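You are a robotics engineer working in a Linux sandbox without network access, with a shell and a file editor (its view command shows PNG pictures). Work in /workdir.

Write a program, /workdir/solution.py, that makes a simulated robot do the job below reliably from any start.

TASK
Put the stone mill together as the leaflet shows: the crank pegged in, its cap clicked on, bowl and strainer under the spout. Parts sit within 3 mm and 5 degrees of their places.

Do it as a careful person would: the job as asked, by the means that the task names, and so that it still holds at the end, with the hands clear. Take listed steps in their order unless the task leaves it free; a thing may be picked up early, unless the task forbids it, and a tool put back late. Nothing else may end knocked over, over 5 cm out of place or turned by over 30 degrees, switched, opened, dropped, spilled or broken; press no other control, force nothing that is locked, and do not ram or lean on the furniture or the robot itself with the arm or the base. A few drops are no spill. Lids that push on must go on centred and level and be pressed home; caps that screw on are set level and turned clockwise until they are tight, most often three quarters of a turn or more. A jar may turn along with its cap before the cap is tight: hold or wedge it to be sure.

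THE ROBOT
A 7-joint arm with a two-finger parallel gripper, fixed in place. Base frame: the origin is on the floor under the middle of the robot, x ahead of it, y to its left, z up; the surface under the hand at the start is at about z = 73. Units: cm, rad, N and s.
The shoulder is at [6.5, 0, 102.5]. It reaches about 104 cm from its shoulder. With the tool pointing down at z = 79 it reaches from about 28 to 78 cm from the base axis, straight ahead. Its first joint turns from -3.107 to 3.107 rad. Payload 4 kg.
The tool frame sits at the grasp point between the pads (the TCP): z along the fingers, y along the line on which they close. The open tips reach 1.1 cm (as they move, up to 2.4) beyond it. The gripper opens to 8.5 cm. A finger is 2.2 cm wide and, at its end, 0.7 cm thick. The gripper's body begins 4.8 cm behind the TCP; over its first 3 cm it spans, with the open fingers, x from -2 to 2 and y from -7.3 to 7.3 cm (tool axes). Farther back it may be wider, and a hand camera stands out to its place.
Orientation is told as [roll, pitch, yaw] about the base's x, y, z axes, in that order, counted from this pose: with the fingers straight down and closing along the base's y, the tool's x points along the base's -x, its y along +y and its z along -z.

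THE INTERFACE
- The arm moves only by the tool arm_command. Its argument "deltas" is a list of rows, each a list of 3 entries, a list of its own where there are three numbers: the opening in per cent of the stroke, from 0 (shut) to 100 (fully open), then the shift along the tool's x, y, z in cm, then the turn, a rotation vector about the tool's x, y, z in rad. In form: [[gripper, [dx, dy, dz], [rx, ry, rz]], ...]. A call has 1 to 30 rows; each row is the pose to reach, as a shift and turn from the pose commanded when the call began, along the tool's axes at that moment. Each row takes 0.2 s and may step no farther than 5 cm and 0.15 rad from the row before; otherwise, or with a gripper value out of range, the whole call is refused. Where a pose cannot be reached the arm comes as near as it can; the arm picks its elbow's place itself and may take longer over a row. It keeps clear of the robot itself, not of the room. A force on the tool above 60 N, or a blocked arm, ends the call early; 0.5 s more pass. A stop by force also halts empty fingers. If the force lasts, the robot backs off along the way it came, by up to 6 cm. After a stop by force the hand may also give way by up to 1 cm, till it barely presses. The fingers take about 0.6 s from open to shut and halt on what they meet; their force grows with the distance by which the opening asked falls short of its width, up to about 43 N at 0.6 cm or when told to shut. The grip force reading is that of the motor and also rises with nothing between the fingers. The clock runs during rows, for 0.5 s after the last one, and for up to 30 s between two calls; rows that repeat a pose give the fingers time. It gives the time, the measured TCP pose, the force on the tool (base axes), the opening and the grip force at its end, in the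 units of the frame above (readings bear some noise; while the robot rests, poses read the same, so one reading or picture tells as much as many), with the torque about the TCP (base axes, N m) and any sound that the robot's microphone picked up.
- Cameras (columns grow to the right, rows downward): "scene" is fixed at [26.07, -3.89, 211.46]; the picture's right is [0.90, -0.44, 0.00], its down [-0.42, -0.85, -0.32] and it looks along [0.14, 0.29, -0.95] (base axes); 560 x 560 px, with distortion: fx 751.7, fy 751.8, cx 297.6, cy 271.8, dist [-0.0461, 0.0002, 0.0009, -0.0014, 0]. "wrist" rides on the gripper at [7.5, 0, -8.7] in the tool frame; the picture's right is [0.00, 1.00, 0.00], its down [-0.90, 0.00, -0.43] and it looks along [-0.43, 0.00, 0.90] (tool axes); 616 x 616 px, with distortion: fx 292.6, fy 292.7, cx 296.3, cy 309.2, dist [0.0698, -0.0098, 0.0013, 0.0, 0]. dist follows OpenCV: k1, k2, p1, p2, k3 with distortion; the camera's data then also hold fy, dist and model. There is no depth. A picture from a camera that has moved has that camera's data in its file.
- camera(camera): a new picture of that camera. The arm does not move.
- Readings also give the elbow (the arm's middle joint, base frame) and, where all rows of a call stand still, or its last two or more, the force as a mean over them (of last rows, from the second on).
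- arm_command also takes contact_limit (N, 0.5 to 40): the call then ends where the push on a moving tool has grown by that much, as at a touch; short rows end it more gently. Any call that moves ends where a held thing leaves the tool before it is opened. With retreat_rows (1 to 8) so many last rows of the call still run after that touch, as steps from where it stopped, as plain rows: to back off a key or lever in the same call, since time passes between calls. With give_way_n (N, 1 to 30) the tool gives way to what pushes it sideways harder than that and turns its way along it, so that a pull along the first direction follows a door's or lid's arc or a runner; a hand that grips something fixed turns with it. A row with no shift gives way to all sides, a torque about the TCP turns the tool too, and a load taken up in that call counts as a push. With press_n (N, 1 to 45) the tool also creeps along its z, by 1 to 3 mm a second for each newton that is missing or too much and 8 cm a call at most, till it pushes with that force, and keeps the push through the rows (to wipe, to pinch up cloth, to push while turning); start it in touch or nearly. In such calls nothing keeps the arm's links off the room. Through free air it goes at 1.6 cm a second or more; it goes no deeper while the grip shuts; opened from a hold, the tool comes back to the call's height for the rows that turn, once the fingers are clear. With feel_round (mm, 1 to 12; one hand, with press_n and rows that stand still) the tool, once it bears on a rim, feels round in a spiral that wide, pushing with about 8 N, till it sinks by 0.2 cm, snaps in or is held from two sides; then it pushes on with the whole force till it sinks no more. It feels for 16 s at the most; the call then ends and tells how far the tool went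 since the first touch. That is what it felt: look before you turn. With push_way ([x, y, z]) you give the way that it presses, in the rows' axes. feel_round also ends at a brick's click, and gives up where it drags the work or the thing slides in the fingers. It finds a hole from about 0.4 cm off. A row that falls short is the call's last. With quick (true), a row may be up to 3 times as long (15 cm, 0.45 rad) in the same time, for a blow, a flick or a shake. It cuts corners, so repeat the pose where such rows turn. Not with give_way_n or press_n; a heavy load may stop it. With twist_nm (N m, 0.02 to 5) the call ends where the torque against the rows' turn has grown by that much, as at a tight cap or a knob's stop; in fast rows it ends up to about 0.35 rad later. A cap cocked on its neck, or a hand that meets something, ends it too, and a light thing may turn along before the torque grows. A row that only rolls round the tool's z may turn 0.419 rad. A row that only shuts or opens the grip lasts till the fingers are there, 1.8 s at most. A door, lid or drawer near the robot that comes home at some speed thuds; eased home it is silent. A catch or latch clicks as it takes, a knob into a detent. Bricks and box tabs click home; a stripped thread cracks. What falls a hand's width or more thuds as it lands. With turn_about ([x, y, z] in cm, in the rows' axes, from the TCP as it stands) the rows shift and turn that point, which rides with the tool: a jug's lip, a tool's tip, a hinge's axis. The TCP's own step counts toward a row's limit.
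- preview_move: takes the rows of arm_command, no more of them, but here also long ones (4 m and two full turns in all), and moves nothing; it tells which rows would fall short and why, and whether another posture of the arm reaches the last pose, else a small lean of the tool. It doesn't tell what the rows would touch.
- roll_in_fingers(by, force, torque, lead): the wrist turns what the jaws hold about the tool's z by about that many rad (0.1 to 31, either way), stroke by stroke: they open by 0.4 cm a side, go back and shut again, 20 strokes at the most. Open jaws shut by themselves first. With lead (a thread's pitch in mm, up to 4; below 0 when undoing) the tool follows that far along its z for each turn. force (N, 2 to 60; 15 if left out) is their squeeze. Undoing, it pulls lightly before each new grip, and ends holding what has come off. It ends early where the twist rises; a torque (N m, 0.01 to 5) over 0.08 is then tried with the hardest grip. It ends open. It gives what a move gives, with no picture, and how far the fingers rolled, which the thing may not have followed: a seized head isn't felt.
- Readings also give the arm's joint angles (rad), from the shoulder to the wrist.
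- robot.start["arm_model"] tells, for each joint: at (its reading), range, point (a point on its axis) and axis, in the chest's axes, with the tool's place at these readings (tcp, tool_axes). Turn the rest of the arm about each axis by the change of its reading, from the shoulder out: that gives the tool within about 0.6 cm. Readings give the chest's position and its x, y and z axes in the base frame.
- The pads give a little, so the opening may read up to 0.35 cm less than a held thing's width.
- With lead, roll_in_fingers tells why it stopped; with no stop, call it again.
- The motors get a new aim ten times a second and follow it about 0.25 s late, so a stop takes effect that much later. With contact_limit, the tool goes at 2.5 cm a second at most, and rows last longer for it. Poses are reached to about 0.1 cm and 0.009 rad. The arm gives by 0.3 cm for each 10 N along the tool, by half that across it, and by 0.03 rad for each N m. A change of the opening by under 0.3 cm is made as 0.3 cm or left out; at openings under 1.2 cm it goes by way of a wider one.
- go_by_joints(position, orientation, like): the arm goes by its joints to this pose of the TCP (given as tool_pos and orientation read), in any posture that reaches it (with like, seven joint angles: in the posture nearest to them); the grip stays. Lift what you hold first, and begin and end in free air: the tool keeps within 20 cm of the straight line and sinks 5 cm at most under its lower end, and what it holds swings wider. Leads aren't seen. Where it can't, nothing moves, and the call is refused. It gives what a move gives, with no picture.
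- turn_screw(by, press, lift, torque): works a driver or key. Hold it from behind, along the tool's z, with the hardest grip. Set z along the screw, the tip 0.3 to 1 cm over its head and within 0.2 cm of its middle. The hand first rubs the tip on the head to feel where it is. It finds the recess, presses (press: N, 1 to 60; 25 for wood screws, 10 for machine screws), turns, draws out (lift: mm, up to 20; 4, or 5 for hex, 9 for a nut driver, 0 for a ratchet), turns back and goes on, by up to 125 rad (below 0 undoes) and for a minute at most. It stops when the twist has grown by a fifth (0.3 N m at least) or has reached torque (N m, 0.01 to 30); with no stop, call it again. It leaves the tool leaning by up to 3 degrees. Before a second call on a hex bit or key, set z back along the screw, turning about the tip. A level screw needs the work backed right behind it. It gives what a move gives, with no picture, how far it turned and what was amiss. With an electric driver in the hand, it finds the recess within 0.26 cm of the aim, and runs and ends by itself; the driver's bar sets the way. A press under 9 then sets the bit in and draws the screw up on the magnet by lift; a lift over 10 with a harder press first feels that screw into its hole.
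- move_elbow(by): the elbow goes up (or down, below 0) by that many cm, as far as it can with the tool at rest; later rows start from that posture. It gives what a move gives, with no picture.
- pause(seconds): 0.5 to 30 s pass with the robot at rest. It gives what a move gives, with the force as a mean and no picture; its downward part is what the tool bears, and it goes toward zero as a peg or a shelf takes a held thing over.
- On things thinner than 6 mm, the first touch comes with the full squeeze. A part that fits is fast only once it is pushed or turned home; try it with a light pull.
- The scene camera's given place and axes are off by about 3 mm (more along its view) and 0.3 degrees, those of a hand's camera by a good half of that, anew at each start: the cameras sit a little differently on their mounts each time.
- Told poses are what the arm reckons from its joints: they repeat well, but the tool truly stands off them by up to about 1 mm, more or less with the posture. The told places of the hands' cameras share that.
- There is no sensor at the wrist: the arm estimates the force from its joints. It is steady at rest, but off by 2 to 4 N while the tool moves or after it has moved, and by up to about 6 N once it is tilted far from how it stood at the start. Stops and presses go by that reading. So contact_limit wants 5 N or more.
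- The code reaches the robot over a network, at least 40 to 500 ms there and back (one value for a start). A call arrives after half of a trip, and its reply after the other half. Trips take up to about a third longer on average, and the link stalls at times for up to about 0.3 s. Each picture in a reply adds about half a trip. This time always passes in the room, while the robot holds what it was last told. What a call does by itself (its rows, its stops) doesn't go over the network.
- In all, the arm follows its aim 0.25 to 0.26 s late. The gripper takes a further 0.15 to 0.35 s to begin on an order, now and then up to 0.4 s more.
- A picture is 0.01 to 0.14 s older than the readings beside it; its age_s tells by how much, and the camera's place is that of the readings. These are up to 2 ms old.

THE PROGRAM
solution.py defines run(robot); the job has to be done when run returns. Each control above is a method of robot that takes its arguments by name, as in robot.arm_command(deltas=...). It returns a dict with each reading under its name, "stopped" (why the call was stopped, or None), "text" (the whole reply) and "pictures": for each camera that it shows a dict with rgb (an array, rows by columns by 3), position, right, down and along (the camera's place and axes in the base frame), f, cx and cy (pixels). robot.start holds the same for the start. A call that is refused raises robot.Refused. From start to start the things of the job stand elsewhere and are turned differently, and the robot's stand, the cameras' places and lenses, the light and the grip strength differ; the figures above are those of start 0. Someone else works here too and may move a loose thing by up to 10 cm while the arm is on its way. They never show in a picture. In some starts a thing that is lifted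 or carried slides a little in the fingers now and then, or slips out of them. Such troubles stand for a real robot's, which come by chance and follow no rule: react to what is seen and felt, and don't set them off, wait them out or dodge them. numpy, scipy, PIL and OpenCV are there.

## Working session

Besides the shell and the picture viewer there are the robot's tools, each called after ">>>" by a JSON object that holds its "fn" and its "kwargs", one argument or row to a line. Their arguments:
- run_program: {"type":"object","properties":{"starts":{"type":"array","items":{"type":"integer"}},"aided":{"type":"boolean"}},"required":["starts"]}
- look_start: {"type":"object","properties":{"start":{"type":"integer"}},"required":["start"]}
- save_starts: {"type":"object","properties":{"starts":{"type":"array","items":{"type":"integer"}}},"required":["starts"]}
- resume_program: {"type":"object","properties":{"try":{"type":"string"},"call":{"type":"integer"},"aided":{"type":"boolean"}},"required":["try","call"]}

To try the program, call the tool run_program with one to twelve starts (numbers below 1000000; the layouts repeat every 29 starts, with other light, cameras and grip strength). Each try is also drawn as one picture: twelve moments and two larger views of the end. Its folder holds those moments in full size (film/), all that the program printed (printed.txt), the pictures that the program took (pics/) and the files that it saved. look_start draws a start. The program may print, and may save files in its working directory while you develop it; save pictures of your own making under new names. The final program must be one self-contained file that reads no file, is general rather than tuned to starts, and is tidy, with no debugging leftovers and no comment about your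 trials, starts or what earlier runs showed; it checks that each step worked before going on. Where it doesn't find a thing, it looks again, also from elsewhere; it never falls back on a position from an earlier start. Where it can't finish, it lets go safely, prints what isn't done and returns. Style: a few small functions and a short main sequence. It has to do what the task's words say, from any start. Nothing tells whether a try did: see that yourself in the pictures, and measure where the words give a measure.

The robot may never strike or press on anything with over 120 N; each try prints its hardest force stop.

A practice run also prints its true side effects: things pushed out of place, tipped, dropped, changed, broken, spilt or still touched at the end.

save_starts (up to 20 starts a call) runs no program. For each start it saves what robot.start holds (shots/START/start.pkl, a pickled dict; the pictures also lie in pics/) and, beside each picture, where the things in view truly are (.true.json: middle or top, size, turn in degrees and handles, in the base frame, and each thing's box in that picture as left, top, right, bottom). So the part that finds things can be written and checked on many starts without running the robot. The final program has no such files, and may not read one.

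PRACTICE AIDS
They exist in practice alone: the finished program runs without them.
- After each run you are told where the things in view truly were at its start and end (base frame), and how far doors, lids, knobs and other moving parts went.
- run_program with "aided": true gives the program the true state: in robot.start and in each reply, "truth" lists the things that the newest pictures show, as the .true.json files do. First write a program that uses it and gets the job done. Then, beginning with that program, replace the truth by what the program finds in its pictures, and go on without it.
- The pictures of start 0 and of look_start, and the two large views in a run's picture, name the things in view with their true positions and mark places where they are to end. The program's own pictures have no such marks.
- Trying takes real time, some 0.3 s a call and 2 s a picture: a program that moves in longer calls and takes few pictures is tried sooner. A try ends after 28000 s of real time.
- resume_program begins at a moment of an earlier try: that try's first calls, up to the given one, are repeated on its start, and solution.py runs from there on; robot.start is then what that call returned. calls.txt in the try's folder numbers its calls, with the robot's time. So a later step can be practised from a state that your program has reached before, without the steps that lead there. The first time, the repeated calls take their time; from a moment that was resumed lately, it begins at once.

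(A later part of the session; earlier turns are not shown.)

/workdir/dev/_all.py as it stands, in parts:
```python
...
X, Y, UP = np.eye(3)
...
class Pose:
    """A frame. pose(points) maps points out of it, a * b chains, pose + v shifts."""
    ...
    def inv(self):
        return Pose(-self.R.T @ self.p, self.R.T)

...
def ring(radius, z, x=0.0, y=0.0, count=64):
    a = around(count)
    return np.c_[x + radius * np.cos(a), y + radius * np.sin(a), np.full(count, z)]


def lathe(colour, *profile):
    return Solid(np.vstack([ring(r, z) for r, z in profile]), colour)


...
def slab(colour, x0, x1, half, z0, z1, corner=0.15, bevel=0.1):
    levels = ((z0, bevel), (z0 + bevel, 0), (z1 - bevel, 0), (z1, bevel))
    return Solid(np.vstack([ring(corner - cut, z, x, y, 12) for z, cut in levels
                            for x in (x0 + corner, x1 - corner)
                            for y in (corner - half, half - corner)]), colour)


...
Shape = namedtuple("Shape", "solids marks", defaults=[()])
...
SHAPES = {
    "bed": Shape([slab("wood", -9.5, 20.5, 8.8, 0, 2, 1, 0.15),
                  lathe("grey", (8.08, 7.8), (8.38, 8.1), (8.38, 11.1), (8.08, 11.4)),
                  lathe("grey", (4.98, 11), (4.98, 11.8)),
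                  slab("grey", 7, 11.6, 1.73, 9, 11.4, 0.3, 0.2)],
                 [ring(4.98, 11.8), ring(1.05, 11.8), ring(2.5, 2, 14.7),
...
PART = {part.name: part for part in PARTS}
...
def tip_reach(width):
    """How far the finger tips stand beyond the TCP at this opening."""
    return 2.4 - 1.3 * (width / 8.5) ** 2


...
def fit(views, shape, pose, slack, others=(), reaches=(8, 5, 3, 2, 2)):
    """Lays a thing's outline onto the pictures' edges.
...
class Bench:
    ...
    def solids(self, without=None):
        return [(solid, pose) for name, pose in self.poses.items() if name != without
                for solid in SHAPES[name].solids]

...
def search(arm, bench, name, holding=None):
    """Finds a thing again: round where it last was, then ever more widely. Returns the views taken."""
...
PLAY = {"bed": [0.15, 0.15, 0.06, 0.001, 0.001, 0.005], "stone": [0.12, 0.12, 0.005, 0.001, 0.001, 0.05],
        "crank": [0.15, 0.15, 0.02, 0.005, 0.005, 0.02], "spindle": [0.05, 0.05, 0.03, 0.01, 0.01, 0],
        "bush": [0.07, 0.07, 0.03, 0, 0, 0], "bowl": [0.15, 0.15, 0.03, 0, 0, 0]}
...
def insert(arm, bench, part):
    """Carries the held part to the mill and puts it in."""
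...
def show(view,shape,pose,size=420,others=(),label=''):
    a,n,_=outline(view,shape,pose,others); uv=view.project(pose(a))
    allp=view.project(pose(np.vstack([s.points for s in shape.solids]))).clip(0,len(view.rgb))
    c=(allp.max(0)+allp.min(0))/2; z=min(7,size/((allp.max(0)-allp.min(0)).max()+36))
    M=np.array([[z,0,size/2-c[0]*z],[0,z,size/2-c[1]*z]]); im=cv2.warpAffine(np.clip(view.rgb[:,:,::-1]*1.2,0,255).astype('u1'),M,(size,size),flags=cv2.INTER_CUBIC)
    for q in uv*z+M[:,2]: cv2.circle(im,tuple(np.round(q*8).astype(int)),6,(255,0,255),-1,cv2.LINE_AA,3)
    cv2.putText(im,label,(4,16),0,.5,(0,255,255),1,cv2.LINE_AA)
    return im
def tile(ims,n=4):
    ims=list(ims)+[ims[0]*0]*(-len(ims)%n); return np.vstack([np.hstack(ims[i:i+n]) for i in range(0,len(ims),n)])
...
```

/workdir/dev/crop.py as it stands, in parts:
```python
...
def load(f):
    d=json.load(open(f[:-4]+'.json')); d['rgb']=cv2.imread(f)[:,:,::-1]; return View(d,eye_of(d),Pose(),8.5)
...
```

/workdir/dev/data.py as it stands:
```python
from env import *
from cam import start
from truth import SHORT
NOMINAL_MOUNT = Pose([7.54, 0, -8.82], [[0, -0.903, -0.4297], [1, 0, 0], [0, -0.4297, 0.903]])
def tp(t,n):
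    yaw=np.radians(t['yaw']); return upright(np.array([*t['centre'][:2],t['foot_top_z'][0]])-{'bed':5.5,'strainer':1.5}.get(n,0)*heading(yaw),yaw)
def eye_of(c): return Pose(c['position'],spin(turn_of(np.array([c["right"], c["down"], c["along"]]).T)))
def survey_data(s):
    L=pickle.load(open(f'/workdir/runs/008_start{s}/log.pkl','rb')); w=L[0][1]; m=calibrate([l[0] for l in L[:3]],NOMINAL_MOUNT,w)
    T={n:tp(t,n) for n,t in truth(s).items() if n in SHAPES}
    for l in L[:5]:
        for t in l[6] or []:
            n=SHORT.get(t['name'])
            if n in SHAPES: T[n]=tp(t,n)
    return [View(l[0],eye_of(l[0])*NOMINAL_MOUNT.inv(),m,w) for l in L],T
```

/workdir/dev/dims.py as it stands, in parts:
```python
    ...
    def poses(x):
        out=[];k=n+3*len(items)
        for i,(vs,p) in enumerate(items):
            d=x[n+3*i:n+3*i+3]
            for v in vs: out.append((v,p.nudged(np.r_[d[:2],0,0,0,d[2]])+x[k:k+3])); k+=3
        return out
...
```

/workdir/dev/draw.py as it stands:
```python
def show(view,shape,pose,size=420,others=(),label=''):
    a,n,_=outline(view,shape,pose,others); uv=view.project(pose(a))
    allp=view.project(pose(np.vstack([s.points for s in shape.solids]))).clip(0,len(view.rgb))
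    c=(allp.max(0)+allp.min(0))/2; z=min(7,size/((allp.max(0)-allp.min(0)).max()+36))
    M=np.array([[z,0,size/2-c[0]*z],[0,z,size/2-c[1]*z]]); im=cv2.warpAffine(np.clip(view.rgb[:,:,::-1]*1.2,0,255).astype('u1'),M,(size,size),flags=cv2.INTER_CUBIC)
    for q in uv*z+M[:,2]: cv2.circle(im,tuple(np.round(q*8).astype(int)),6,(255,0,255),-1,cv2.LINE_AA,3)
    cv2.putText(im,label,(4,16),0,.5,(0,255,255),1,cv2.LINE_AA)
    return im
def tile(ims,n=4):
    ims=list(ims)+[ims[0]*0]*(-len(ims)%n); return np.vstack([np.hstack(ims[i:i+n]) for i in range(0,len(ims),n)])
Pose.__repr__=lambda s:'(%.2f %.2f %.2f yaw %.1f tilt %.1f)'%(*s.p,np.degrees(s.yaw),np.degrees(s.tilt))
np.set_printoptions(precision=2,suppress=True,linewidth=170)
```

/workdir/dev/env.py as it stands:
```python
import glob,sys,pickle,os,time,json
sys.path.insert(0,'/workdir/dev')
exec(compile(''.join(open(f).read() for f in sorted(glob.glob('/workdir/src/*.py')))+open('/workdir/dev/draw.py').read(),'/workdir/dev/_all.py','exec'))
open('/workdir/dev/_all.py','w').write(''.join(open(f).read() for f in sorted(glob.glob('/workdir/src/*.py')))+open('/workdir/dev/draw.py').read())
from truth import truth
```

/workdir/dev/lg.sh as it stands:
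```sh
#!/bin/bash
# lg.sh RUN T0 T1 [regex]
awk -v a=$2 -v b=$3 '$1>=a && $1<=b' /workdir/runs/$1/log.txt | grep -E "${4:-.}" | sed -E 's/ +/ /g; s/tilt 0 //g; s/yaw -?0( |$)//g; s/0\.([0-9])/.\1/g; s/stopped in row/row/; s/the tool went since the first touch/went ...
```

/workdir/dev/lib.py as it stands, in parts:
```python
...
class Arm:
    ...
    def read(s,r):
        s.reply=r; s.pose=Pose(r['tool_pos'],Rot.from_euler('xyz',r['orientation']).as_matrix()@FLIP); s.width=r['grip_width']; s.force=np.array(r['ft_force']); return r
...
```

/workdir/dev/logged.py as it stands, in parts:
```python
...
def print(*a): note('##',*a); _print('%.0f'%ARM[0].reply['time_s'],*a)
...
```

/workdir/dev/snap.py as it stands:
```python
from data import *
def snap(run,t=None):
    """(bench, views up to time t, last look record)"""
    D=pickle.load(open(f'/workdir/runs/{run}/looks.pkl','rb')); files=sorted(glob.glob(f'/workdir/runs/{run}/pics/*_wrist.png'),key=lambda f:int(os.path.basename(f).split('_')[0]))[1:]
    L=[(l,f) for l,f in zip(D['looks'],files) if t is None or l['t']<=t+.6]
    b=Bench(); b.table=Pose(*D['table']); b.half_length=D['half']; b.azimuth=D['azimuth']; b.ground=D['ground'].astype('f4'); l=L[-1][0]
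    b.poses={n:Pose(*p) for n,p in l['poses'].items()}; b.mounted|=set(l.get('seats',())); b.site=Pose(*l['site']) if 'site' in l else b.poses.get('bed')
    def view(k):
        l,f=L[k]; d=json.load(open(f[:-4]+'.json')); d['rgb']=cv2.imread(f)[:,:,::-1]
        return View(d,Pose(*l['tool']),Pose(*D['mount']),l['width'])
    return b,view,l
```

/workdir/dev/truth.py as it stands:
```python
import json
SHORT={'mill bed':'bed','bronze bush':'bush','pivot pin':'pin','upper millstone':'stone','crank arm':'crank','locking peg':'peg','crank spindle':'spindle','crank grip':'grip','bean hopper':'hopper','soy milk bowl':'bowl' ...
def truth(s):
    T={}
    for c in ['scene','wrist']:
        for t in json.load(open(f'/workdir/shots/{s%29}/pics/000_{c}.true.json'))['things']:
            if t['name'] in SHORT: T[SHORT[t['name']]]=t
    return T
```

```bash
cd /workdir && cat > dev/errs.py <<'E'
import re,sys,glob,numpy as np,collections
np.set_printoptions(precision=2,suppress=True,linewidth=170)
def vec(s): return np.array([float(x) for x in s.split()])
R=collections.defaultdict(list)
for f in sorted(sum((glob.glob('/workdir/runs/%s*/log.txt'%p) for p in sys.argv[1:]),[])):
    L=open(f).read().split('\n'); run=f.split('start')[1].split('/')[0]
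    for i,l in enumerate(L):
        m=re.match(r'\s*\d+\s+took (\w+)',l)
        if not m: continue
        n=m.group(1); hov=[k for k in L[max(0,i-4):i] if 'hover '+n in k]
        if not hov or 'err' not in hov[-1]: continue
        he=vec(re.search(r'err \[(.*?)\]',hov[-1]).group(1))
        for j in range(i+1,min(i+8,len(L)-1)):
            if '##' in L[j]: break
            m=re.search(r'held %s s(\S+) slid \[(.*?)\].* err \[(.*?)\]'%n,L[j])
            if m and 'mill' in L[j+1]:
                e=vec(m.group(3)); s=vec(m.group(2)); es=re.findall(r'err \[(.*?)\]',L[j+1])
                par=vec(es[-1]); R[n].append((run,e[2]+s[2]-he[2],e[2],par[2],e[2]-par[2],np.linalg.norm((e-par)[:2]),s[0])); break
for n,rows in R.items():
    a=np.array([r[1:] for r in rows]); print(n,len(a),'kin/held/parent/rel z/rel xy/slid x  mean',a.mean(0),'sd',a.std(0))
    if n=='crank':
        for r in rows: print('   ',r[0],np.array(r[1:]))
E
python3 dev/errs.py 017 018 019; W=200 dev/lg.sh 019_start66 0 720 "detect|##|steer|pushed|in_place" | cut -c1-170
```

```text
bush 12 kin/held/parent/rel z/rel xy/slid x  mean [ 0.01 -0.01 -0.06  0.05  0.06 -0.06] sd [0.02 0.04 0.04 0.04 0.01 0.07]
pin 12 kin/held/parent/rel z/rel xy/slid x  mean [ 0.   -0.04 -0.07  0.03  0.06 -0.08] sd [0.04 0.08 0.06 0.09 0.04 0.07]
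stone 12 kin/held/parent/rel z/rel xy/slid x  mean [ 0.02 -0.02 -0.06  0.04  0.06 -0.04] sd [0.05 0.05 0.04 0.04 0.03 0.04]
crank 16 kin/held/parent/rel z/rel xy/slid x  mean [ 0.06  0.07 -0.04  0.1   0.19  0.03] sd [0.08 0.07 0.09 0.11 0.21 0.08]
    31 [ 0.14  0.14 -0.02  0.16  0.14  0.12]
    38 [-0.09 -0.08 -0.04 -0.04  0.7  -0.01]
    38 [ 0.   -0.01 -0.05  0.04  0.73 -0.08]
    31 [ 0.25  0.09 -0.03  0.12  0.06  0.1 ]
    34 [ 0.1  -0.02  0.18 -0.2   0.24  0.  ]
    34 [ 0.09  0.15  0.17 -0.02  0.32  0.  ]
    38 [ 0.06  0.05 -0.1   0.15  0.08 -0.13]
    58 [ 0.1   0.19 -0.08  0.27  0.05  0.11]
    62 [ 0.01  0.04 -0.06  0.1   0.04  0.1 ]
    62 [ 0.    0.07 -0.07  0.14  0.1   0.1 ]
    62 [ 0.    0.04 -0.08  0.12  0.09  0.07]
    62 [ 0.05  0.08 -0.08  0.16  0.11  0.13]
    64 [ 0.02  0.04 -0.09  0.13  0.08 -0.11]
    65 [ 0.08  0.14 -0.    0.14  0.05 -0.03]
    66 [ 0.17  0.14 -0.16  0.3   0.1   0.  ]
    68 [-0.04  0.01 -0.09  0.1   0.09  0.09]
peg 12 kin/held/parent/rel z/rel xy/slid x  mean [-0.07 -0.05 -0.01 -0.03  0.1  -0.04] sd [0.02 0.05 0.09 0.08 0.07 0.07]
spindle 11 kin/held/parent/rel z/rel xy/slid x  mean [ 0.03 -0.05  0.02 -0.08  0.08 -0.04] sd [0.05 0.05 0.1  0.13 0.03 0.05]
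grip 13 kin/held/parent/rel z/rel xy/slid x  mean [ 0.13 -0.04 -0.08  0.04  0.14 -0.04] sd [0.44 0.31 0.2  0.23 0.08 0.11]
cap 25 kin/held/parent/rel z/rel xy/slid x  mean [ 0.   -0.03 -1.11  1.08  0.14 -0.07] sd [0.07 0.05 3.01 3.   0.14 0.09]
hopper 6 kin/held/parent/rel z/rel xy/slid x  mean [-0.11 -0.08 -0.06 -0.02  0.06 -0.02] sd [0.25 0.05 0.07 0.04 0.03 0.06]
bowl 6 kin/held/parent/rel z/rel xy/slid x  mean [ 0.09 -0.16 -0.11 -0.05  0.08 -0.03] sd [0.16 0.03 0.06 0.07 0.03 0.04]
strainer 7 kin/held/parent/rel z/rel xy/slid x  mean [ 0.05 -0.03 -0.11  0.08  0.09  0.01] sd [0.23 0.03 0.18 0.19 0.08 0.07]
 81 detect bed (5.93 1.31 72.83 yaw -91.2 tilt .2) .90 err [ .03 -.18 -.16] 
 101 pushed bush True left .08 F [-.7 1.6 .9]
 106 in_place bush .75 misfit [.06 .02 0. ] err [-.02 -.2 -.05] bed s.91 err [-.04 -.19 -.1 ] 
 138 pushed pin True left -.01 F [-1.4 .9 .8]
 144 in_place pin .65 misfit [-.01 .01 0. ] err [-0. -.12 -.12] bed s.92 err [-.02 -.17 -.11] | bush s.94 err [-.01 -.1 -.11] tilt 0
 184 pushed stone True left .08 F [-1.2 -.2 -8.4]
 187 steered [0. .06 0. ] true [-0. .1] y0 pin t1 bed s.78 err [-.05 -.17 -.13] | stone s.53 err [-.13 -.27 -.14] | bed s.80 err [-.06 -.17 -.16] | stone s.51 err [-.08 -
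 193 in_place stone .80 misfit [.05 .06 .01] err [-.11 -.12 -.1 ] yaw -1 bed s.88 err [-.07 -.15 -.15] 
 231 detect bed (5.91 1.31 72.84 yaw -91.2 tilt .2) .84 err [ .02 -.19 -.16] 
 275 pushed crank True left -.08 F [-4.8 2.1 4.5]
 282 in_place crank .86 misfit [.04 .01 0. ] err [ .05 -.19 -.08] tilt 1 yaw -1 bed s.69 err [ .04 -.27 -.12] | stone s.80 err [ .11 -.24 -.12] 
 313 pushed peg True left .19 F [-1.4 3.5 7. ]
 320 in_place peg 1.00 misfit [.22 .03 .01] err [-.09 -.14 -.04] bed s.88 err [-.07 -.18 -.12] | stone s.84 err [-.04 -.24 -.12] 
 350 pushed spindle True left .09 F [-1.3 1.3 2.6]
 356 in_place spindle .91 misfit [-.05 .02 .01] err [-.04 -.23 -.17] tilt 1 bed s.82 err [-.09 -.29 -.14] | stone s.80 err [-.06 -.36 -.15] yaw -1 | crank s1.00 err [-.05
 398 pushed grip True left .15 F [-2.3 1.1 2.6]
 403 in_place grip .81 misfit [.17 .02 0. ] err [ .02 -.08 .09] tilt 1 bed s.72 err [-.02 -.26 -.1 ] | stone s.81 err [ .02 -.31 -.11] yaw -1 | crank s1.00 err [ .07 -.13
 455 pushed cap True left .22 F [-1.6 1.3 2.8]
 465 in_place cap .63 misfit [.03 .06 0. ] err [ 0. -.32 -.2 ] tilt 1 bed s.82 err [-.07 -.26 -.16] | stone s.82 err [-.03 -.24 -.16] | crank s.99 err [-.05 -.18 -.13] ti
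 491 steered [0. .12 0. ] true [.1 .11] y1 pin t1 bed s.87 err [-.07 -.19 -.13] | stone s.75 err [-.04 -.09 -.14] | bed s.82 err [-.05 -.2 -.14] | stone s.80 err [-.03 -.
 520 steered [0. .19 .01] true [.2 .11] y1 pin t4 bed s.91 err [-.08 -.19 -.14] | stone s.82 err [-.11 -.12 -.15] yaw -1 | bed s.82 err [-.06 -.18 -.13] | stone s.76 err 
 546 steered [0. .04 0. ] true [-0. 0.] y1 pin t0 bed s.91 err [-.07 -.18 -.16] | stone s.71 err [-.07 -.1 -.16] yaw -1 | bed s.81 err [-.04 -.21 -.13] | stone s.75 err [
 551 steered [0. .04 0. ] true [-0. 0.] y1 pin t0 
 581 pushed hopper True left .02 F [ .1 2.3 -.1]
 587 in_place hopper .98 misfit [.01 .05 .01] err [-.05 -.14 -.11] bed s.90 err [-.04 -.22 -.12] | stone s.74 err [-.06 -.17 -.12] yaw -1
 616 pushed bowl True left .00 F [-.3 .3 1.8]
 622 in_place bowl .88 misfit [-0. .05 .01] err [-.05 -.13 -.06] bed s.66 err [ .01 -.19 -.12] 
 644 ## strainer: it slipped out of the fingers
 665 detect strainer (4.35 -21.64 72.88 yaw -71.9 tilt .1) .96 err [-.08 -.16 -.04] 
 665 in_place strainer .00 misfit [.27 .02 .01] err [ 9.74 16.97 3.97] yaw -19 
 702 pushed strainer True left .06 F [-1.5 .8 -1.1]
 708 in_place strainer .93 misfit [.09 .15 .01] err [ .12 -.18 .05] bed s.69 err [ .11 -.19 -.08] | bowl s.00 err [ .03 -.09 -.01] tilt 0
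 708 ## The mill is put together.
```

```bash
cd /workdir && cat > /tmp/t.py <<'E'
import sys; sys.path.insert(0,'/workdir/dev')
from snap import *
import re
for run,a,b_ in (('019_start66',466,552),('019_start62',167,187),('019_start68',343,400)):
    D=pickle.load(open(f'/workdir/runs/{run}/looks.pkl','rb')); L=D['looks']; print(run)
    for l,n in zip(L,L[1:]):
        if a<=l['t']<=b_:
            T=l['true']; bed=tp(T['bed'],'bed'); P={k:Pose(*v) for k,v in n['poses'].items()}; Q={k:Pose(*v) for k,v in l['poses'].items()}
            o=(Q['bed']*PART['stone'].place).inv()*Q['stone']
            print('%.0f w%.2f tool'%(l['t'],l['width']),bed.inv()(l['tool'][0]).round(2),'%.1f'%np.degrees(Pose(*l['tool']).yaw),'prior',o,'true',bed.inv()(T['stone']['centre'])[:2],T['stone']['yaw']-T['bed']['yaw'])
for f in sorted(glob.glob('/workdir/runs/01[789]*/log.txt')):
    run=f.split('/')[-2]; D=pickle.load(open(f'/workdir/runs/{run}/looks.pkl','rb')) if os.path.exists(f'/workdir/runs/{run}/looks.pkl') else None
    for line in open(f):
        if 'pushed crank True' in line and D:
            t=int(line.split()[0]); l=[l for l in D['looks'] if l['t']>t+1][0]; h=[l for l in D['looks'] if l['t']<t+1][-1]
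            P={k:Pose(*v) for k,v in h['poses'].items()}; c=Pose(*h['tool'])*Pose(*h['held']); pl=(P['stone']*PART['crank'].place).inv()*c
            print(run,t,'tenon mouth',pl([1.8,0,.95])-[1.8,0,.95],'tip',pl([4.4,0,.95])-[4.4,0,.95])
E
python3 /tmp/t.py
```

```text
019_start66
469 w8.51 tool [ 4.55 -0.23 21.95] -2.7 prior (0.19 -0.09 -0.00 yaw -1.7 tilt 0.2) true [ 0.2  -0.09] -2.0
477 w1.81 tool [ 4.31 -0.21 17.65] -2.8 prior (-0.16 -0.06 0.01 yaw -1.6 tilt 0.2) true [ 0.  -0.1] -2.0
480 w1.81 tool [ 4.47 -0.05 17.65] -0.4 prior (-0.02 -0.10 0.04 yaw -0.4 tilt 0.4) true [ 0.2  -0.09] 0.0
483 w1.77 tool [ 4.51  0.14 17.64] 0.4 prior (0.04 0.03 0.05 yaw 0.2 tilt 0.2) true [0.2  0.01] 1.0
486 w1.77 tool [ 4.49  0.16 17.63] 0.2 prior (0.04 0.07 0.04 yaw -0.1 tilt 0.4) true [0.2  0.11] 1.0
489 w1.77 tool [ 4.39  0.19 17.65] 0.1 prior (-0.06 0.08 0.02 yaw -0.1 tilt 0.2) true [0.1  0.11] 1.0
498 w8.51 tool [ 4.32  0.03 21.98] -1.4 prior (-0.15 0.08 0.04 yaw -0.2 tilt 0.3) true [-0.1  0. ] 0.0
506 w1.81 tool [ 4.09 -0.2  17.63] -1.8 prior (-0.31 -0.08 -0.01 yaw -0.7 tilt 0.3) true [-0.2 -0.1] -1.0
509 w1.81 tool [ 4.3  -0.04 17.63] 0.6 prior (-0.17 -0.19 0.05 yaw 0.1 tilt 0.1) true [ 0.  -0.2] 1.0
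512 w1.77 tool [ 4.38  0.06 17.62] 0.7 prior (-0.12 -0.08 0.03 yaw 0.4 tilt 0.3) true [ 0.1  -0.09] 1.0
515 w1.77 tool [ 4.46  0.15 17.61] 0.3 prior (-0.08 0.06 0.05 yaw -0.1 tilt 0.3) true [0.2  0.11] 1.0
518 w1.77 tool [ 4.49  0.19 17.6 ] 0.1 prior (-0.04 0.10 0.04 yaw -0.4 tilt 0.1) true [0.2  0.11] 1.0
526 w8.51 tool [ 4.46  0.02 21.91] -1.2 prior (-0.03 0.11 0.04 yaw -0.1 tilt 0.2) true [-0.   0.1] 1.0
535 w1.81 tool [ 4.15 -0.04 17.54] -0.5 prior (-0.29 -0.03 -0.01 yaw 0.7 tilt 0.3) true [-0.1  0. ] -1.0
538 w1.77 tool [ 4.42  0.03 17.54] 1.3 prior (-0.08 -0.15 0.04 yaw 0.3 tilt 0.1) true [ 0.1  -0.09] 1.0
540 w1.77 tool [ 4.49  0.17 17.54] 0.9 prior (0.02 0.06 0.04 yaw -0.1 tilt 0.3) true [0.2  0.11] 1.0
543 w1.77 tool [ 4.3   0.19 17.54] 0.9 prior (-0.12 0.13 0.04 yaw -0.2 tilt 0.4) true [-0.   0.1] 1.0
546 w1.77 tool [ 4.3   0.15 17.55] 1.2 prior (-0.17 0.07 0.05 yaw 0.0 tilt 0.4) true [-0.  0.] 1.0
019_start62
167 w7.16 tool [-1.08 -0.01 16.93] 43.4 prior (-0.04 0.01 3.49 yaw -1.0 tilt 0.4) true [0.19 0.12] -1.0
167 w7.16 tool [-1.08 -0.01 16.93] 43.4 prior (0.14 -0.03 0.02 yaw -1.1 tilt 0.4) true [0.19 0.12] -1.0
170 w7.16 tool [-1.17 -0.14 16.93] 44.4 prior (-0.04 -0.03 -0.03 yaw -0.3 tilt 0.4) true [ 0.05 -0.02] 0.0
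173 w7.16 tool [-1.31  0.   16.93] 44.5 prior (-0.19 0.09 -0.02 yaw -0.1 tilt 0.2) true [-0.09  0.11] 0.0
176 w7.16 tool [-1.28 -0.01 16.89] 45.0 prior (-0.18 0.12 -0.03 yaw 0.5 tilt 0.3) true [-0.02  0.05] 0.0
178 w7.16 tool [-1.15 -0.06 16.9 ] 44.5 prior (-0.08 0.01 0.02 yaw -0.1 tilt 0.4) true [0.12 0.05] 0.0
186 w8.53 tool [-1.14 -0.04 21.71] 44.6 prior (-0.09 0.02 0.01 yaw -0.0 tilt 0.3) true [0.12 0.05] 0.0
019_start68
348 w8.50 tool [-9.29 -0.32 28.34] 52.4 prior (0.28 -0.06 0.00 yaw 0.3 tilt 0.0) true [0.24 0.02] 0.0
352 w8.50 tool [ 4.4  -0.08 21.94] 38.7 prior (0.26 -0.04 0.00 yaw 0.0 tilt 0.0) true [0.24 0.02] 0.0
359 w1.79 tool [ 4.04 -0.24 17.71] 38.5 prior (-0.08 -0.11 0.00 yaw 0.0 tilt 0.2) true [-0.11 -0.09] -2.0
361 w1.79 tool [ 4.21 -0.09 17.7 ] 40.4 prior (0.03 -0.08 0.00 yaw 0.0 tilt 0.3) true [0.1 0. ] 0.0
363 w1.79 tool [ 4.32  0.04 17.71] 40.7 prior (0.11 0.05 0.01 yaw 0.2 tilt 0.1) true [0.16 0.08] 0.0
366 w1.76 tool [ 4.33  0.08 17.7 ] 40.5 prior (0.14 0.13 -0.02 yaw -0.1 tilt 0.2) true [0.22 0.16] 0.0
368 w1.76 tool [ 4.32  0.08 17.7 ] 40.4 prior (0.10 0.15 -0.01 yaw -0.1 tilt 0.2) true [0.22 0.16] 0.0
375 w8.50 tool [ 4.25 -0.11 21.94] 38.2 prior (0.09 0.17 -0.01 yaw -0.5 tilt 0.1) true [-0.14  0.19] 0.0
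382 w1.79 tool [ 3.93 -0.24 17.75] 37.9 prior (-0.21 0.00 0.00 yaw -0.6 tilt 0.1) true [-0.18 -0.03] -2.0
384 w1.79 tool [ 4.   -0.1  17.73] 40.3 prior (-0.17 -0.07 0.02 yaw -0.1 tilt 0.2) true [-0.11 -0.09] 0.0
386 w1.79 tool [ 4.1   0.03 17.77] 41.3 prior (-0.10 -0.01 0.04 yaw 0.7 tilt 0.2) true [-0.04 -0.01] 1.0
389 w1.79 tool [ 4.19  0.06 17.76] 40.3 prior (-0.03 0.09 -0.02 yaw -0.1 tilt 0.1) true [0.08 0.14] 0.0
395 w8.50 tool [ 4.15 -0.16 21.94] 38.8 prior (-0.03 0.03 0.00 yaw -0.2 tilt 0.0) true [0.  0.2] 0.0
017_start31 215 tenon mouth [ 0.09 -0.08  0.12] tip [ 0.09 -0.08  0.13]
017_start38 423 tenon mouth [-0.11 -0.3   0.86] tip [-0.11 -0.26  0.83]
018_start31 290 tenon mouth [-0.03 -0.08  0.15] tip [-0.03 -0.07  0.17]
018_start34 349 tenon mouth [ 0.4  -0.03 -0.17] tip [ 0.4  -0.03 -0.19]
018_start38 228 tenon mouth [ 0.21 -0.01  0.16] tip [ 0.21 -0.02  0.18]
019_start58 216 tenon mouth [ 0.1  -0.05  0.33] tip [ 0.1  -0.05  0.36]
019_start62 754 tenon mouth [ 0.06 -0.12  0.35] tip [ 0.06 -0.12  0.37]
019_start64 207 tenon mouth [ 0.08 -0.03  0.26] tip [ 0.08 -0.04  0.3 ]
019_start65 267 tenon mouth [ 0.06 -0.05  0.34] tip [ 0.06 -0.04  0.37]
019_start66 275 tenon mouth [ 0.11 -0.09  0.34] tip [ 0.11 -0.1   0.38]
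019_start68 194 tenon mouth [ 0.19 -0.06  0.29] tip [ 0.19 -0.06  0.31]
```

```bash
cd /workdir && cat > /tmp/t.py <<'E'
import sys; sys.path.insert(0,'/workdir/dev')
from snap import *
for f in sorted(glob.glob('/workdir/runs/01[789]*/log.txt')):
    run=f.split('/')[-2]; D=pickle.load(open(f'/workdir/runs/{run}/looks.pkl','rb')) if os.path.exists(f'/workdir/runs/{run}/looks.pkl') else None
    for line in open(f):
        if 'took crank' in line: t0=int(line.split()[0])
        if 'pushed crank True' in line and D:
            t=int(line.split()[0]); h=[l for l in D['looks'] if l['t']<t+1][-1]; k=[l for l in D['looks'] if l['t']>t0+1][0]; hv=[l for l in D['looks'] if l['t']<t0][-1]
            c=Pose(*h['tool'])*Pose(*k['held']); cv=Pose(*h['tool'])*Pose(*h['held'])
            import re
            z=float(re.findall(r'hover crank \(\S+ \S+ (\S+)',open(f).read().split('%5d   took crank'%t0)[0])[-1])
            print(run,'hover z',z,'kin floor at mouth %.2f pad %.2f'%(c([1.8,0,0])[2]-(z-73)-84.8,c([-2.2,0,0])[2]-(z-73)-84.8),'vis mouth %.2f'%(cv([1.8,0,0])[2]-84.8),'stone z %.2f'%(h['poses']['stone'][0][2]-84.8),'true c',h['true']['crank']['centre'][2],h['true']['crank']['foot_top_z'],'lean %.0f'%np.degrees(np.pi-Pose(*h['tool']).tilt), 'blind',Pose(*k['held']).inv().R[0,0]<0)
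E
python3 /tmp/t.py
```

```text
017_start31 hover z 73.0 kin floor at mouth 2.26 pad 2.35 vis mouth 2.33 stone z -0.06 true c 88.1 [87.0, 89.1] lean 1 blind False
017_start38 hover z 72.92 kin floor at mouth 3.01 pad 3.13 vis mouth 3.05 stone z -0.06 true c 88.8 [87.5, 90.0] lean 2 blind True
018_start31 hover z 73.03 kin floor at mouth 2.62 pad 2.44 vis mouth 2.39 stone z -0.03 true c 88.1 [87.0, 89.1] lean 3 blind False
018_start34 hover z 73.11 kin floor at mouth 2.23 pad 2.14 vis mouth 2.17 stone z 0.18 true c 87.9 [86.9, 89.0] lean 19 blind True
018_start38 hover z 72.99 kin floor at mouth 2.24 pad 2.24 vis mouth 2.28 stone z -0.09 true c 88.0 [87.0, 89.1] lean 0 blind False
019_start58 hover z 73.09 kin floor at mouth 2.25 pad 2.24 vis mouth 2.42 stone z -0.10 true c 88.0 [87.0, 89.0] lean 0 blind False
019_start62 hover z 73.05 kin floor at mouth 2.58 pad 2.37 vis mouth 2.48 stone z -0.05 true c 88.1 [87.0, 89.1] lean 3 blind False
019_start64 hover z 73.01 kin floor at mouth 2.29 pad 2.40 vis mouth 2.36 stone z -0.08 true c 88.1 [87.0, 89.2] lean 18 blind False
019_start65 hover z 73.05 kin floor at mouth 2.60 pad 2.37 vis mouth 2.52 stone z -0.00 true c 88.1 [87.0, 89.2] lean 3 blind False
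019_start66 hover z 73.02 kin floor at mouth 2.20 pad 2.16 vis mouth 2.35 stone z -0.16 true c 88.0 [87.0, 89.0] lean 1 blind True
019_start68 hover z 73.04 kin floor at mouth 2.26 pad 2.26 vis mouth 2.38 stone z -0.09 true c 88.0 [87.0, 89.0] lean 0 blind False
```

```bash
cd /workdir && W=250 dev/lg.sh 019_start65 558 840; W=200 dev/lg.sh 019_start65 120 275 "plan|hover|took|##|steer|pushed|!"
```

```text
 558 detect cap (32.29 31.08 74.52 yaw 18.0 tilt 179.9) .63 err [-17.01 -18.83 -21.43] tilt 1
 558 in_place cap .42 misfit [.12 .32 .02] err [ .26 -.14 .02] tilt 1 
 558 ## cap: the fingers cannot get at it
 580 detect cap (44.94 4.85 74.14 yaw 43.8 tilt 9.3) .18 err [ -4.91 -9.57 -21.07] tilt 1
 580 in_place cap .00 misfit [0. 0. 0.] err [ .41 -.43 -.1 ] tilt 1 
 602 detect cap (32.26 31.15 73.02 yaw .0 tilt .2) .70 err [-17.04 -18.76 -21.43] tilt 1
 602 in_place cap .20 misfit [-.06 0. 0. ] err [ .41 -.43 -.16] tilt 1 
 602 ## cap: the fingers cannot get at it
 622 detect cap (44.92 4.94 74.14 yaw 43.9 tilt 9.3) .25 err [ -4.92 -9.49 -21.06] tilt 1
 622 in_place cap .00 misfit [0. 0. 0.] err [ .41 -.43 -.1 ] tilt 1 
 644 detect cap (32.27 31.15 73.03 yaw .0 tilt .2) .65 err [-17.03 -18.75 -21.42] tilt 1
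 644 in_place cap .14 misfit [.31 .01 0. ] err [ .41 -.43 .21] tilt 1 
 644 ## cap: the fingers cannot get at it
 662 detect cap (44.88 41.01 74.14 yaw 44.7 tilt 9.2) .24 err [ -4.97 -9.41 -21.06] tilt 1
 662 in_place cap .00 misfit [0. 0. 0.] err [ .41 -.43 -.1 ] tilt 1 
 684 detect cap (32.19 31.06 73.03 yaw .0 tilt .1) .63 err [-17.11 -18.84 -21.42] tilt 1
 684 in_place cap .17 misfit [-.05 0. 0. ] err [ .41 -.43 -.15] tilt 1 
 684 ## cap: the fingers cannot get at it
 703 detect cap (32.32 31.17 74.51 yaw -18.0 tilt 179.8) .47 err [-16.97 -18.73 -21.44] tilt 1
 703 in_place cap .00 misfit [0. 0. 0.] err [ .41 -.43 -.1 ] tilt 1 
 724 detect cap (32.37 31.15 73.01 yaw .0 tilt .1) .58 err [-16.93 -18.76 -21.44] tilt 1
 724 in_place cap .14 misfit [.29 .01 0. ] err [ .4 -.43 .19] tilt 1 
 724 ## cap: the fingers cannot get at it
 745 detect cap (32.36 31.20 73.01 yaw -.0 tilt .3) .44 err [-16.95 -18.7 -21.44] tilt 1
 745 in_place cap .00 misfit [0. 0. 0.] err [ .41 -.43 -.1 ] tilt 1 
 765 ! ['out of reach, approached as far as the arm can: row 12 (row 12: joint 1 at its end (1 is at the shoulder); short by 1.6 cm and .03 rad)'] F [ 1.2 -1.3 .7] z 105.9 w 8.53
 765 ## cap: the arm was stopped on its way
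 779 detect cap (32.44 31.20 73.01 yaw -.0 tilt .1) .55 err [-16.87 -18.7 -21.44] tilt 1
 779 in_place cap .00 misfit [0. 0. 0.] err [ .41 -.43 -.1 ] tilt 1 
 799 ! ['out of reach, approached as far as the arm can: row 12 (row 12: joint 1 at its end (1 is at the shoulder); short by 1.3 cm and .01 rad)'] F [-.2 -1.7 -1.1] z 106.2 w 8.53
 799 ## cap: the arm was stopped on its way
 813 detect cap (32.35 31.19 74.51 yaw -18.0 tilt 179.7) .45 err [-16.95 -18.71 -21.44] tilt 1
 813 in_place cap .00 misfit [0. 0. 0.] err [ .41 -.43 -.1 ] tilt 1 
 833 ! ['out of reach, approached as far as the arm can: row 12 (row 12: joint 1 at its end (1 is at the shoulder); short by 1.3 cm and .01 rad)'] F [ .8 -.9 .4] z 106.1 w 8.53
 833 ## cap: the arm was stopped on its way
 120 plan stone 2.62 lean 10 target [-2.24 -3.9 -0. ] q [ .83 .86 .3 .94 -.23 1.38 .25]
 126 hover stone (4.51 59.90 73.03 yaw -16.9 tilt .1) 1.00 moved .14 err [ .21 -.09 .03] 
 135 plan stone .01 lean 0 target None q [ 1.14 1.08 .24 .95 -.26 .96 .13]
 138 hover stone (38.39 55.84 73.03 yaw -12.4 tilt .2) .96 moved .61 err [ .2 -.06 .03] 
 145 took stone w 7.16 short .57
 167 pushed stone True left .04 F [-1.7 -1.9 -2.5]
 180 steered [0. .06 0. ] true [-.04 .13] y0 pin t0 bed s.84 err [ .14 -.16 .02] | stone s.81 err [ .07 -.2 .01] | bed s.76 err [ .16 -.17 .03] | stone s.82 err [ .08 -.13 .02] | bed s.81 err [ .12 -.
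 186 plan crank .41 lean 0 target None q [ .88 .85 .36 .9 -.26 1.43 -.14]
 191 hover crank (34.29 25.69 73.05 yaw 52.9 tilt .2) .92 moved .10 err [ .08 -.11 0. ] 
 198 took crank w 2.59 short .05
 217 ! ['row 7: contact'] F [-1.4 1.4 -.2] z 89.6 w 2.59
 236 ! ['went: [.29, .05, .07]'] F [-1.3 5.3 -2.6] z 89.7 w 2.59
 238 pushed crank False left 2.53 F [-2.2 6.2 -1.1]
 247 ! ['row 8: contact'] F [-1.6 1.6 .8] z 89.6 w 2.59
 266 ! ['went: [1.18, -2.31, .15]', 'row 10: it sank and bears again, or is held from two sides'] F [0. 1.1 .2] z 89.8 w 2.59
 267 pushed crank True left -.04 F [-2.6 .1 3.5]
 273 plan peg .01 lean 0 target None q [ 1.07 .97 .68 .71 -.49 1.58 -1.72]
```

View /workdir/runs/019_start65/film.png

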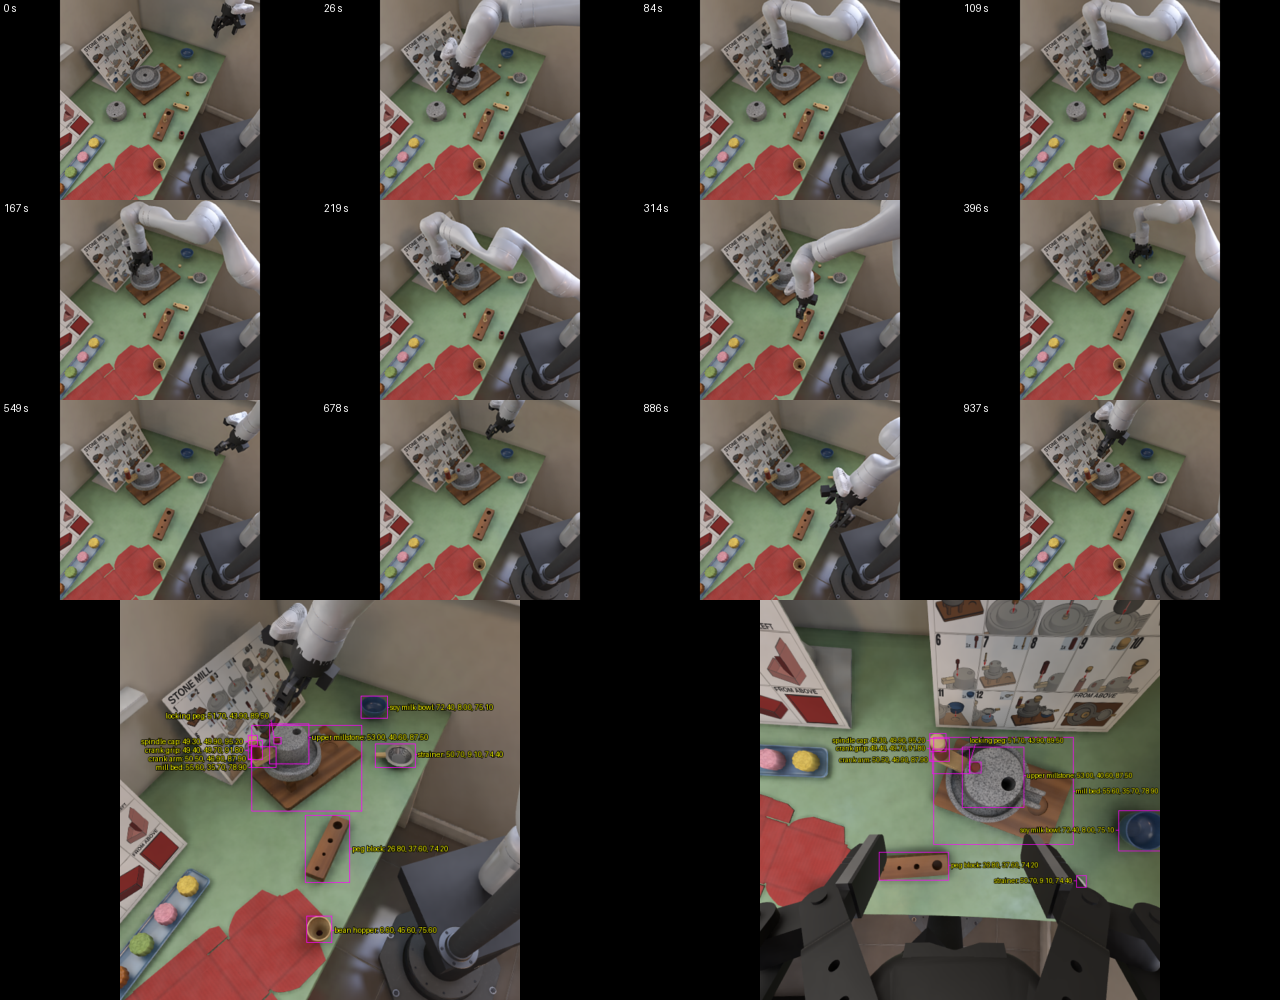

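```bash
cd /workdir && cat > /tmp/t.py <<'E'
import sys; sys.path.insert(0,'/workdir/dev')
from snap import *
import env,re
cases=[]; ims=[]
for f in sorted(glob.glob('/workdir/runs/01[89]*/log.txt')):
    run=f.split('/')[-2]; D=pickle.load(open(f'/workdir/runs/{run}/looks.pkl','rb'))
    t0=int([l for l in open(f) if 'took crank' in l][0].split()[0]); z=float(re.findall(r'hover crank \(\S+ \S+ (\S+)',open(f).read().split('%5d   took crank'%t0)[0])[-1])
    k=[l for l in D['looks'] if l['t']>t0+1][0]; b,view,l=snap(run,k['t']); v=view(-1); kin=Pose(*k['tool'])*Pose(*k['held'])+UP*(73-z)
    cases.append((run,b,v,kin))
def test(shape,draw=False):
    out=[]
    for run,b,v,kin in cases:
        pads=v.tool(UP*(tip_reach(2.6)-1)); x,y,z=v.tool.R.T
        slack=[np.r_[m,0,0,0] for m in (.15*x,.05*y,.15*z)]+[np.r_[np.cross(a,kin.p-pads),a] for a in (.01*x,.04*y,.01*z)]
        p,s=fit([v],shape,kin,slack,b.solids(without='crank')); out.append([(p([4.4,0,1])-kin([4.4,0,1]))[2],(p([-2.2,0,1])-kin([-2.2,0,1]))[2],s])
        if draw: ims.append(show(v,shape,kin,400,label=run))
    out=np.array(out); print('tip',out[:,0],'pad',out[:,1].mean().round(2),out[:,1].std().round(2),'s',out[:,2].mean().round(3))
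def crank(b1=.12,b2=.1,w=1.3,w2=.96,x0=-4.4,x1=4.4,h=1.9,c=.25):
    return Shape([slab("pale",x0,1.77,w,0,h,c,b1),slab("pale",1.4,x1,w2,0,h,.15,b2)],[ring(.72,h,-3),ring(.5,h,3.17)])
test(crank(),True); cv2.imwrite('/tmp/a.png',tile(ims,3))
for kw in (dict(b1=.05,b2=.05),dict(w2=.98),dict(w2=1.0),dict(h=2.0),dict(w=1.32),dict(x1=4.45),dict(x0=-4.45),dict(b1=.05,b2=.05,w2=1)):
    print(kw); test(crank(**kw))
E
python3 /tmp/t.py
```

```text
tip [-0.34  0.22  0.05  0.2   0.08  0.2   0.1   0.12  0.13] pad 0.06 0.06 s 0.844
{'b1': 0.05, 'b2': 0.05}
tip [-0.39  0.21  0.    0.17  0.07  0.17  0.08  0.08  0.1 ] pad 0.01 0.06 s 0.846
{'w2': 0.98}
tip [-0.43  0.19 -0.02  0.1  -0.02  0.04  0.03 -0.07  0.02] pad 0.04 0.05 s 0.842
{'w2': 1.0}
tip [-0.42  0.19  0.01  0.1  -0.17 -0.   -0.21 -0.1  -0.08] pad 0.02 0.05 s 0.768
{'h': 2.0}
tip [-0.45  0.22 -0.07  0.09 -0.02  0.1  -0.01 -0.01  0.02] pad -0.04 0.04 s 0.861
{'w': 1.32}
tip [-0.37  0.22  0.03  0.15 -0.02  0.17  0.08  0.1   0.12] pad 0.05 0.05 s 0.85
{'x1': 4.45}
tip [-0.32  0.22 -0.03  0.14  0.06  0.15  0.06  0.11  0.08] pad 0.03 0.07 s 0.823
{'x0': -4.45}
tip [-0.32  0.36  0.05  0.22  0.12  0.25  0.12  0.07  0.15] pad 0.03 0.06 s 0.837
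{'b1': 0.05, 'b2': 0.05, 'w2': 1}
tip [-0.46  0.19 -0.02  0.07 -0.18 -0.12 -0.28 -0.11 -0.14] pad -0.03 0.04 s 0.74
```

View /tmp/a.png

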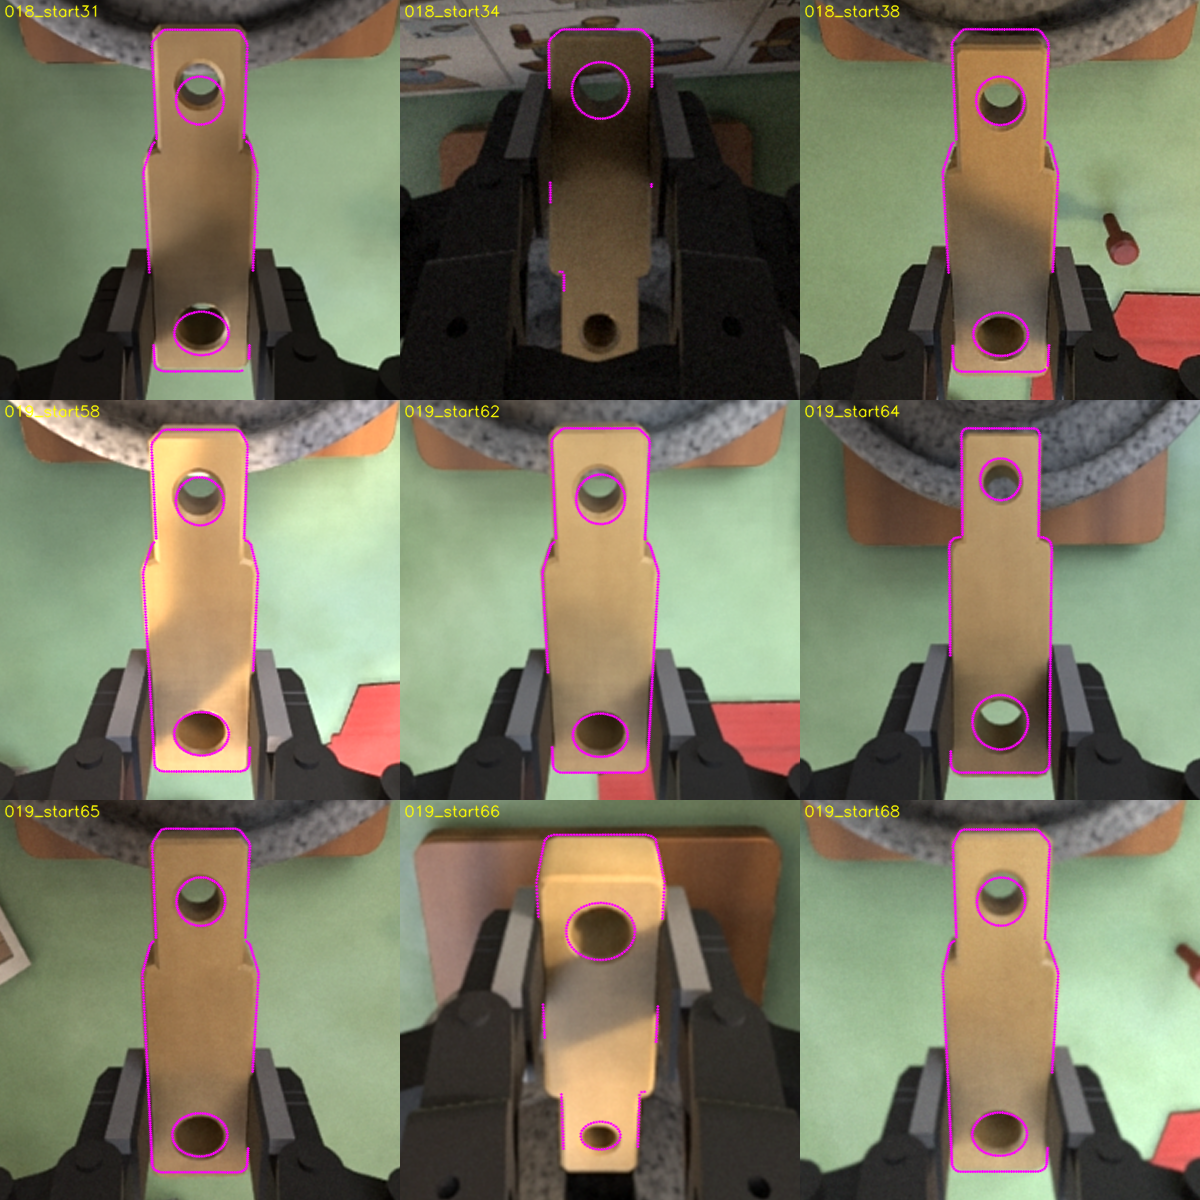

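```bash
cd /workdir && cat > /tmp/t.py <<'E'
import sys; sys.path.insert(0,'/workdir/dev')
from snap import *
import env,re
cases=[]
for f in sorted(glob.glob('/workdir/runs/01[89]*/log.txt')):
    run=f.split('/')[-2]
    for key in ('in_place pin','in_place stone','in_place peg'):
        t0=int([l for l in open(f) if key in l][-1].split()[0]); b,view,l=snap(run,t0); cases.append((run,b,view(-1)))
def test(shape):
    out=[]
    for run,b,v in cases:
        p,s=fit([v],shape,b.poses['bed'],PLAY['bed'],b.solids(without='bed'),(4,3,2,2)); out.append([p.p[2]-73,s])
    out=np.array(out); print('z',out[:,0].mean().round(3),out[:,0].std().round(3),'s',out[:,1].mean().round(3))
def bed(r=8.38,top=11.4,bev=.3,w=8.8,h=2,x0=-9.5,x1=20.5):
    return Shape([slab("wood", x0, x1, w, 0, h, 1, 0.15),
                  lathe("grey", (r-.3, 7.8), (r, 8.1), (r, top-bev), (r-bev, top)),
                  lathe("grey", (4.98, 11), (4.98, 11.8)),
                  slab("grey", 7, 11.6, 1.73, 9, 11.4, 0.3, 0.2)],
                 [ring(4.98, 11.8), ring(1.05, 11.8), ring(2.5, 2, 14.7),
                  slab(None, x0+.05, x1-.05, w-.05, h-.05, h-.05, 1, 0).points])
for kw in ({},dict(r=8.35),dict(r=8.32),dict(top=11.3),dict(bev=.4),dict(w=8.77,x0=-9.47,x1=20.47),dict(r=8.35,w=8.77,x0=-9.47,x1=20.47)):
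    print(kw,end=' '); test(bed(**kw))
E
python3 /tmp/t.py
```

```text
{} z -0.061 0.045 s 0.89
{'r': 8.35} z -0.037 0.044 s 0.889
{'r': 8.32} z -0.018 0.048 s 0.875
{'top': 11.3} z -0.036 0.046 s 0.89
{'bev': 0.4} z -0.036 0.046 s 0.891
{'w': 8.77, 'x0': -9.47, 'x1': 20.47} z -0.04 0.047 s 0.867
{'r': 8.35, 'w': 8.77, 'x0': -9.47, 'x1': 20.47} z -0.016 0.045 s 0.882
```

```bash
cd /workdir && cat > /tmp/t.py <<'E'
import sys; sys.path.insert(0,'/workdir/dev')
from snap import *
ims=[]
for run in ('019_start66','019_start68'):
    f=f'/workdir/runs/{run}/log.txt'
    for key,dt in (('hover peg',0),('held peg',0),('in_place peg',0),('in_place spindle',0)):
        t0=int([l for l in open(f) if key in l][-1].split()[0]); b,view,l=snap(run,t0); v=view(-1); b2,_,_=snap(run,t0+12)
        pose=b2.poses['peg'] if key!='held peg' else Pose(*l['tool'])*Pose(*l['held'])
        if key=='hover peg': pose=b.poses['peg']
        im=show(v,SHAPES['peg'],pose,400,b.solids(without='peg'),key); ims.append(im)
cv2.imwrite('/tmp/a.png',tile(ims,4))
E
python3 /tmp/t.py
```

```text
(no output)
```

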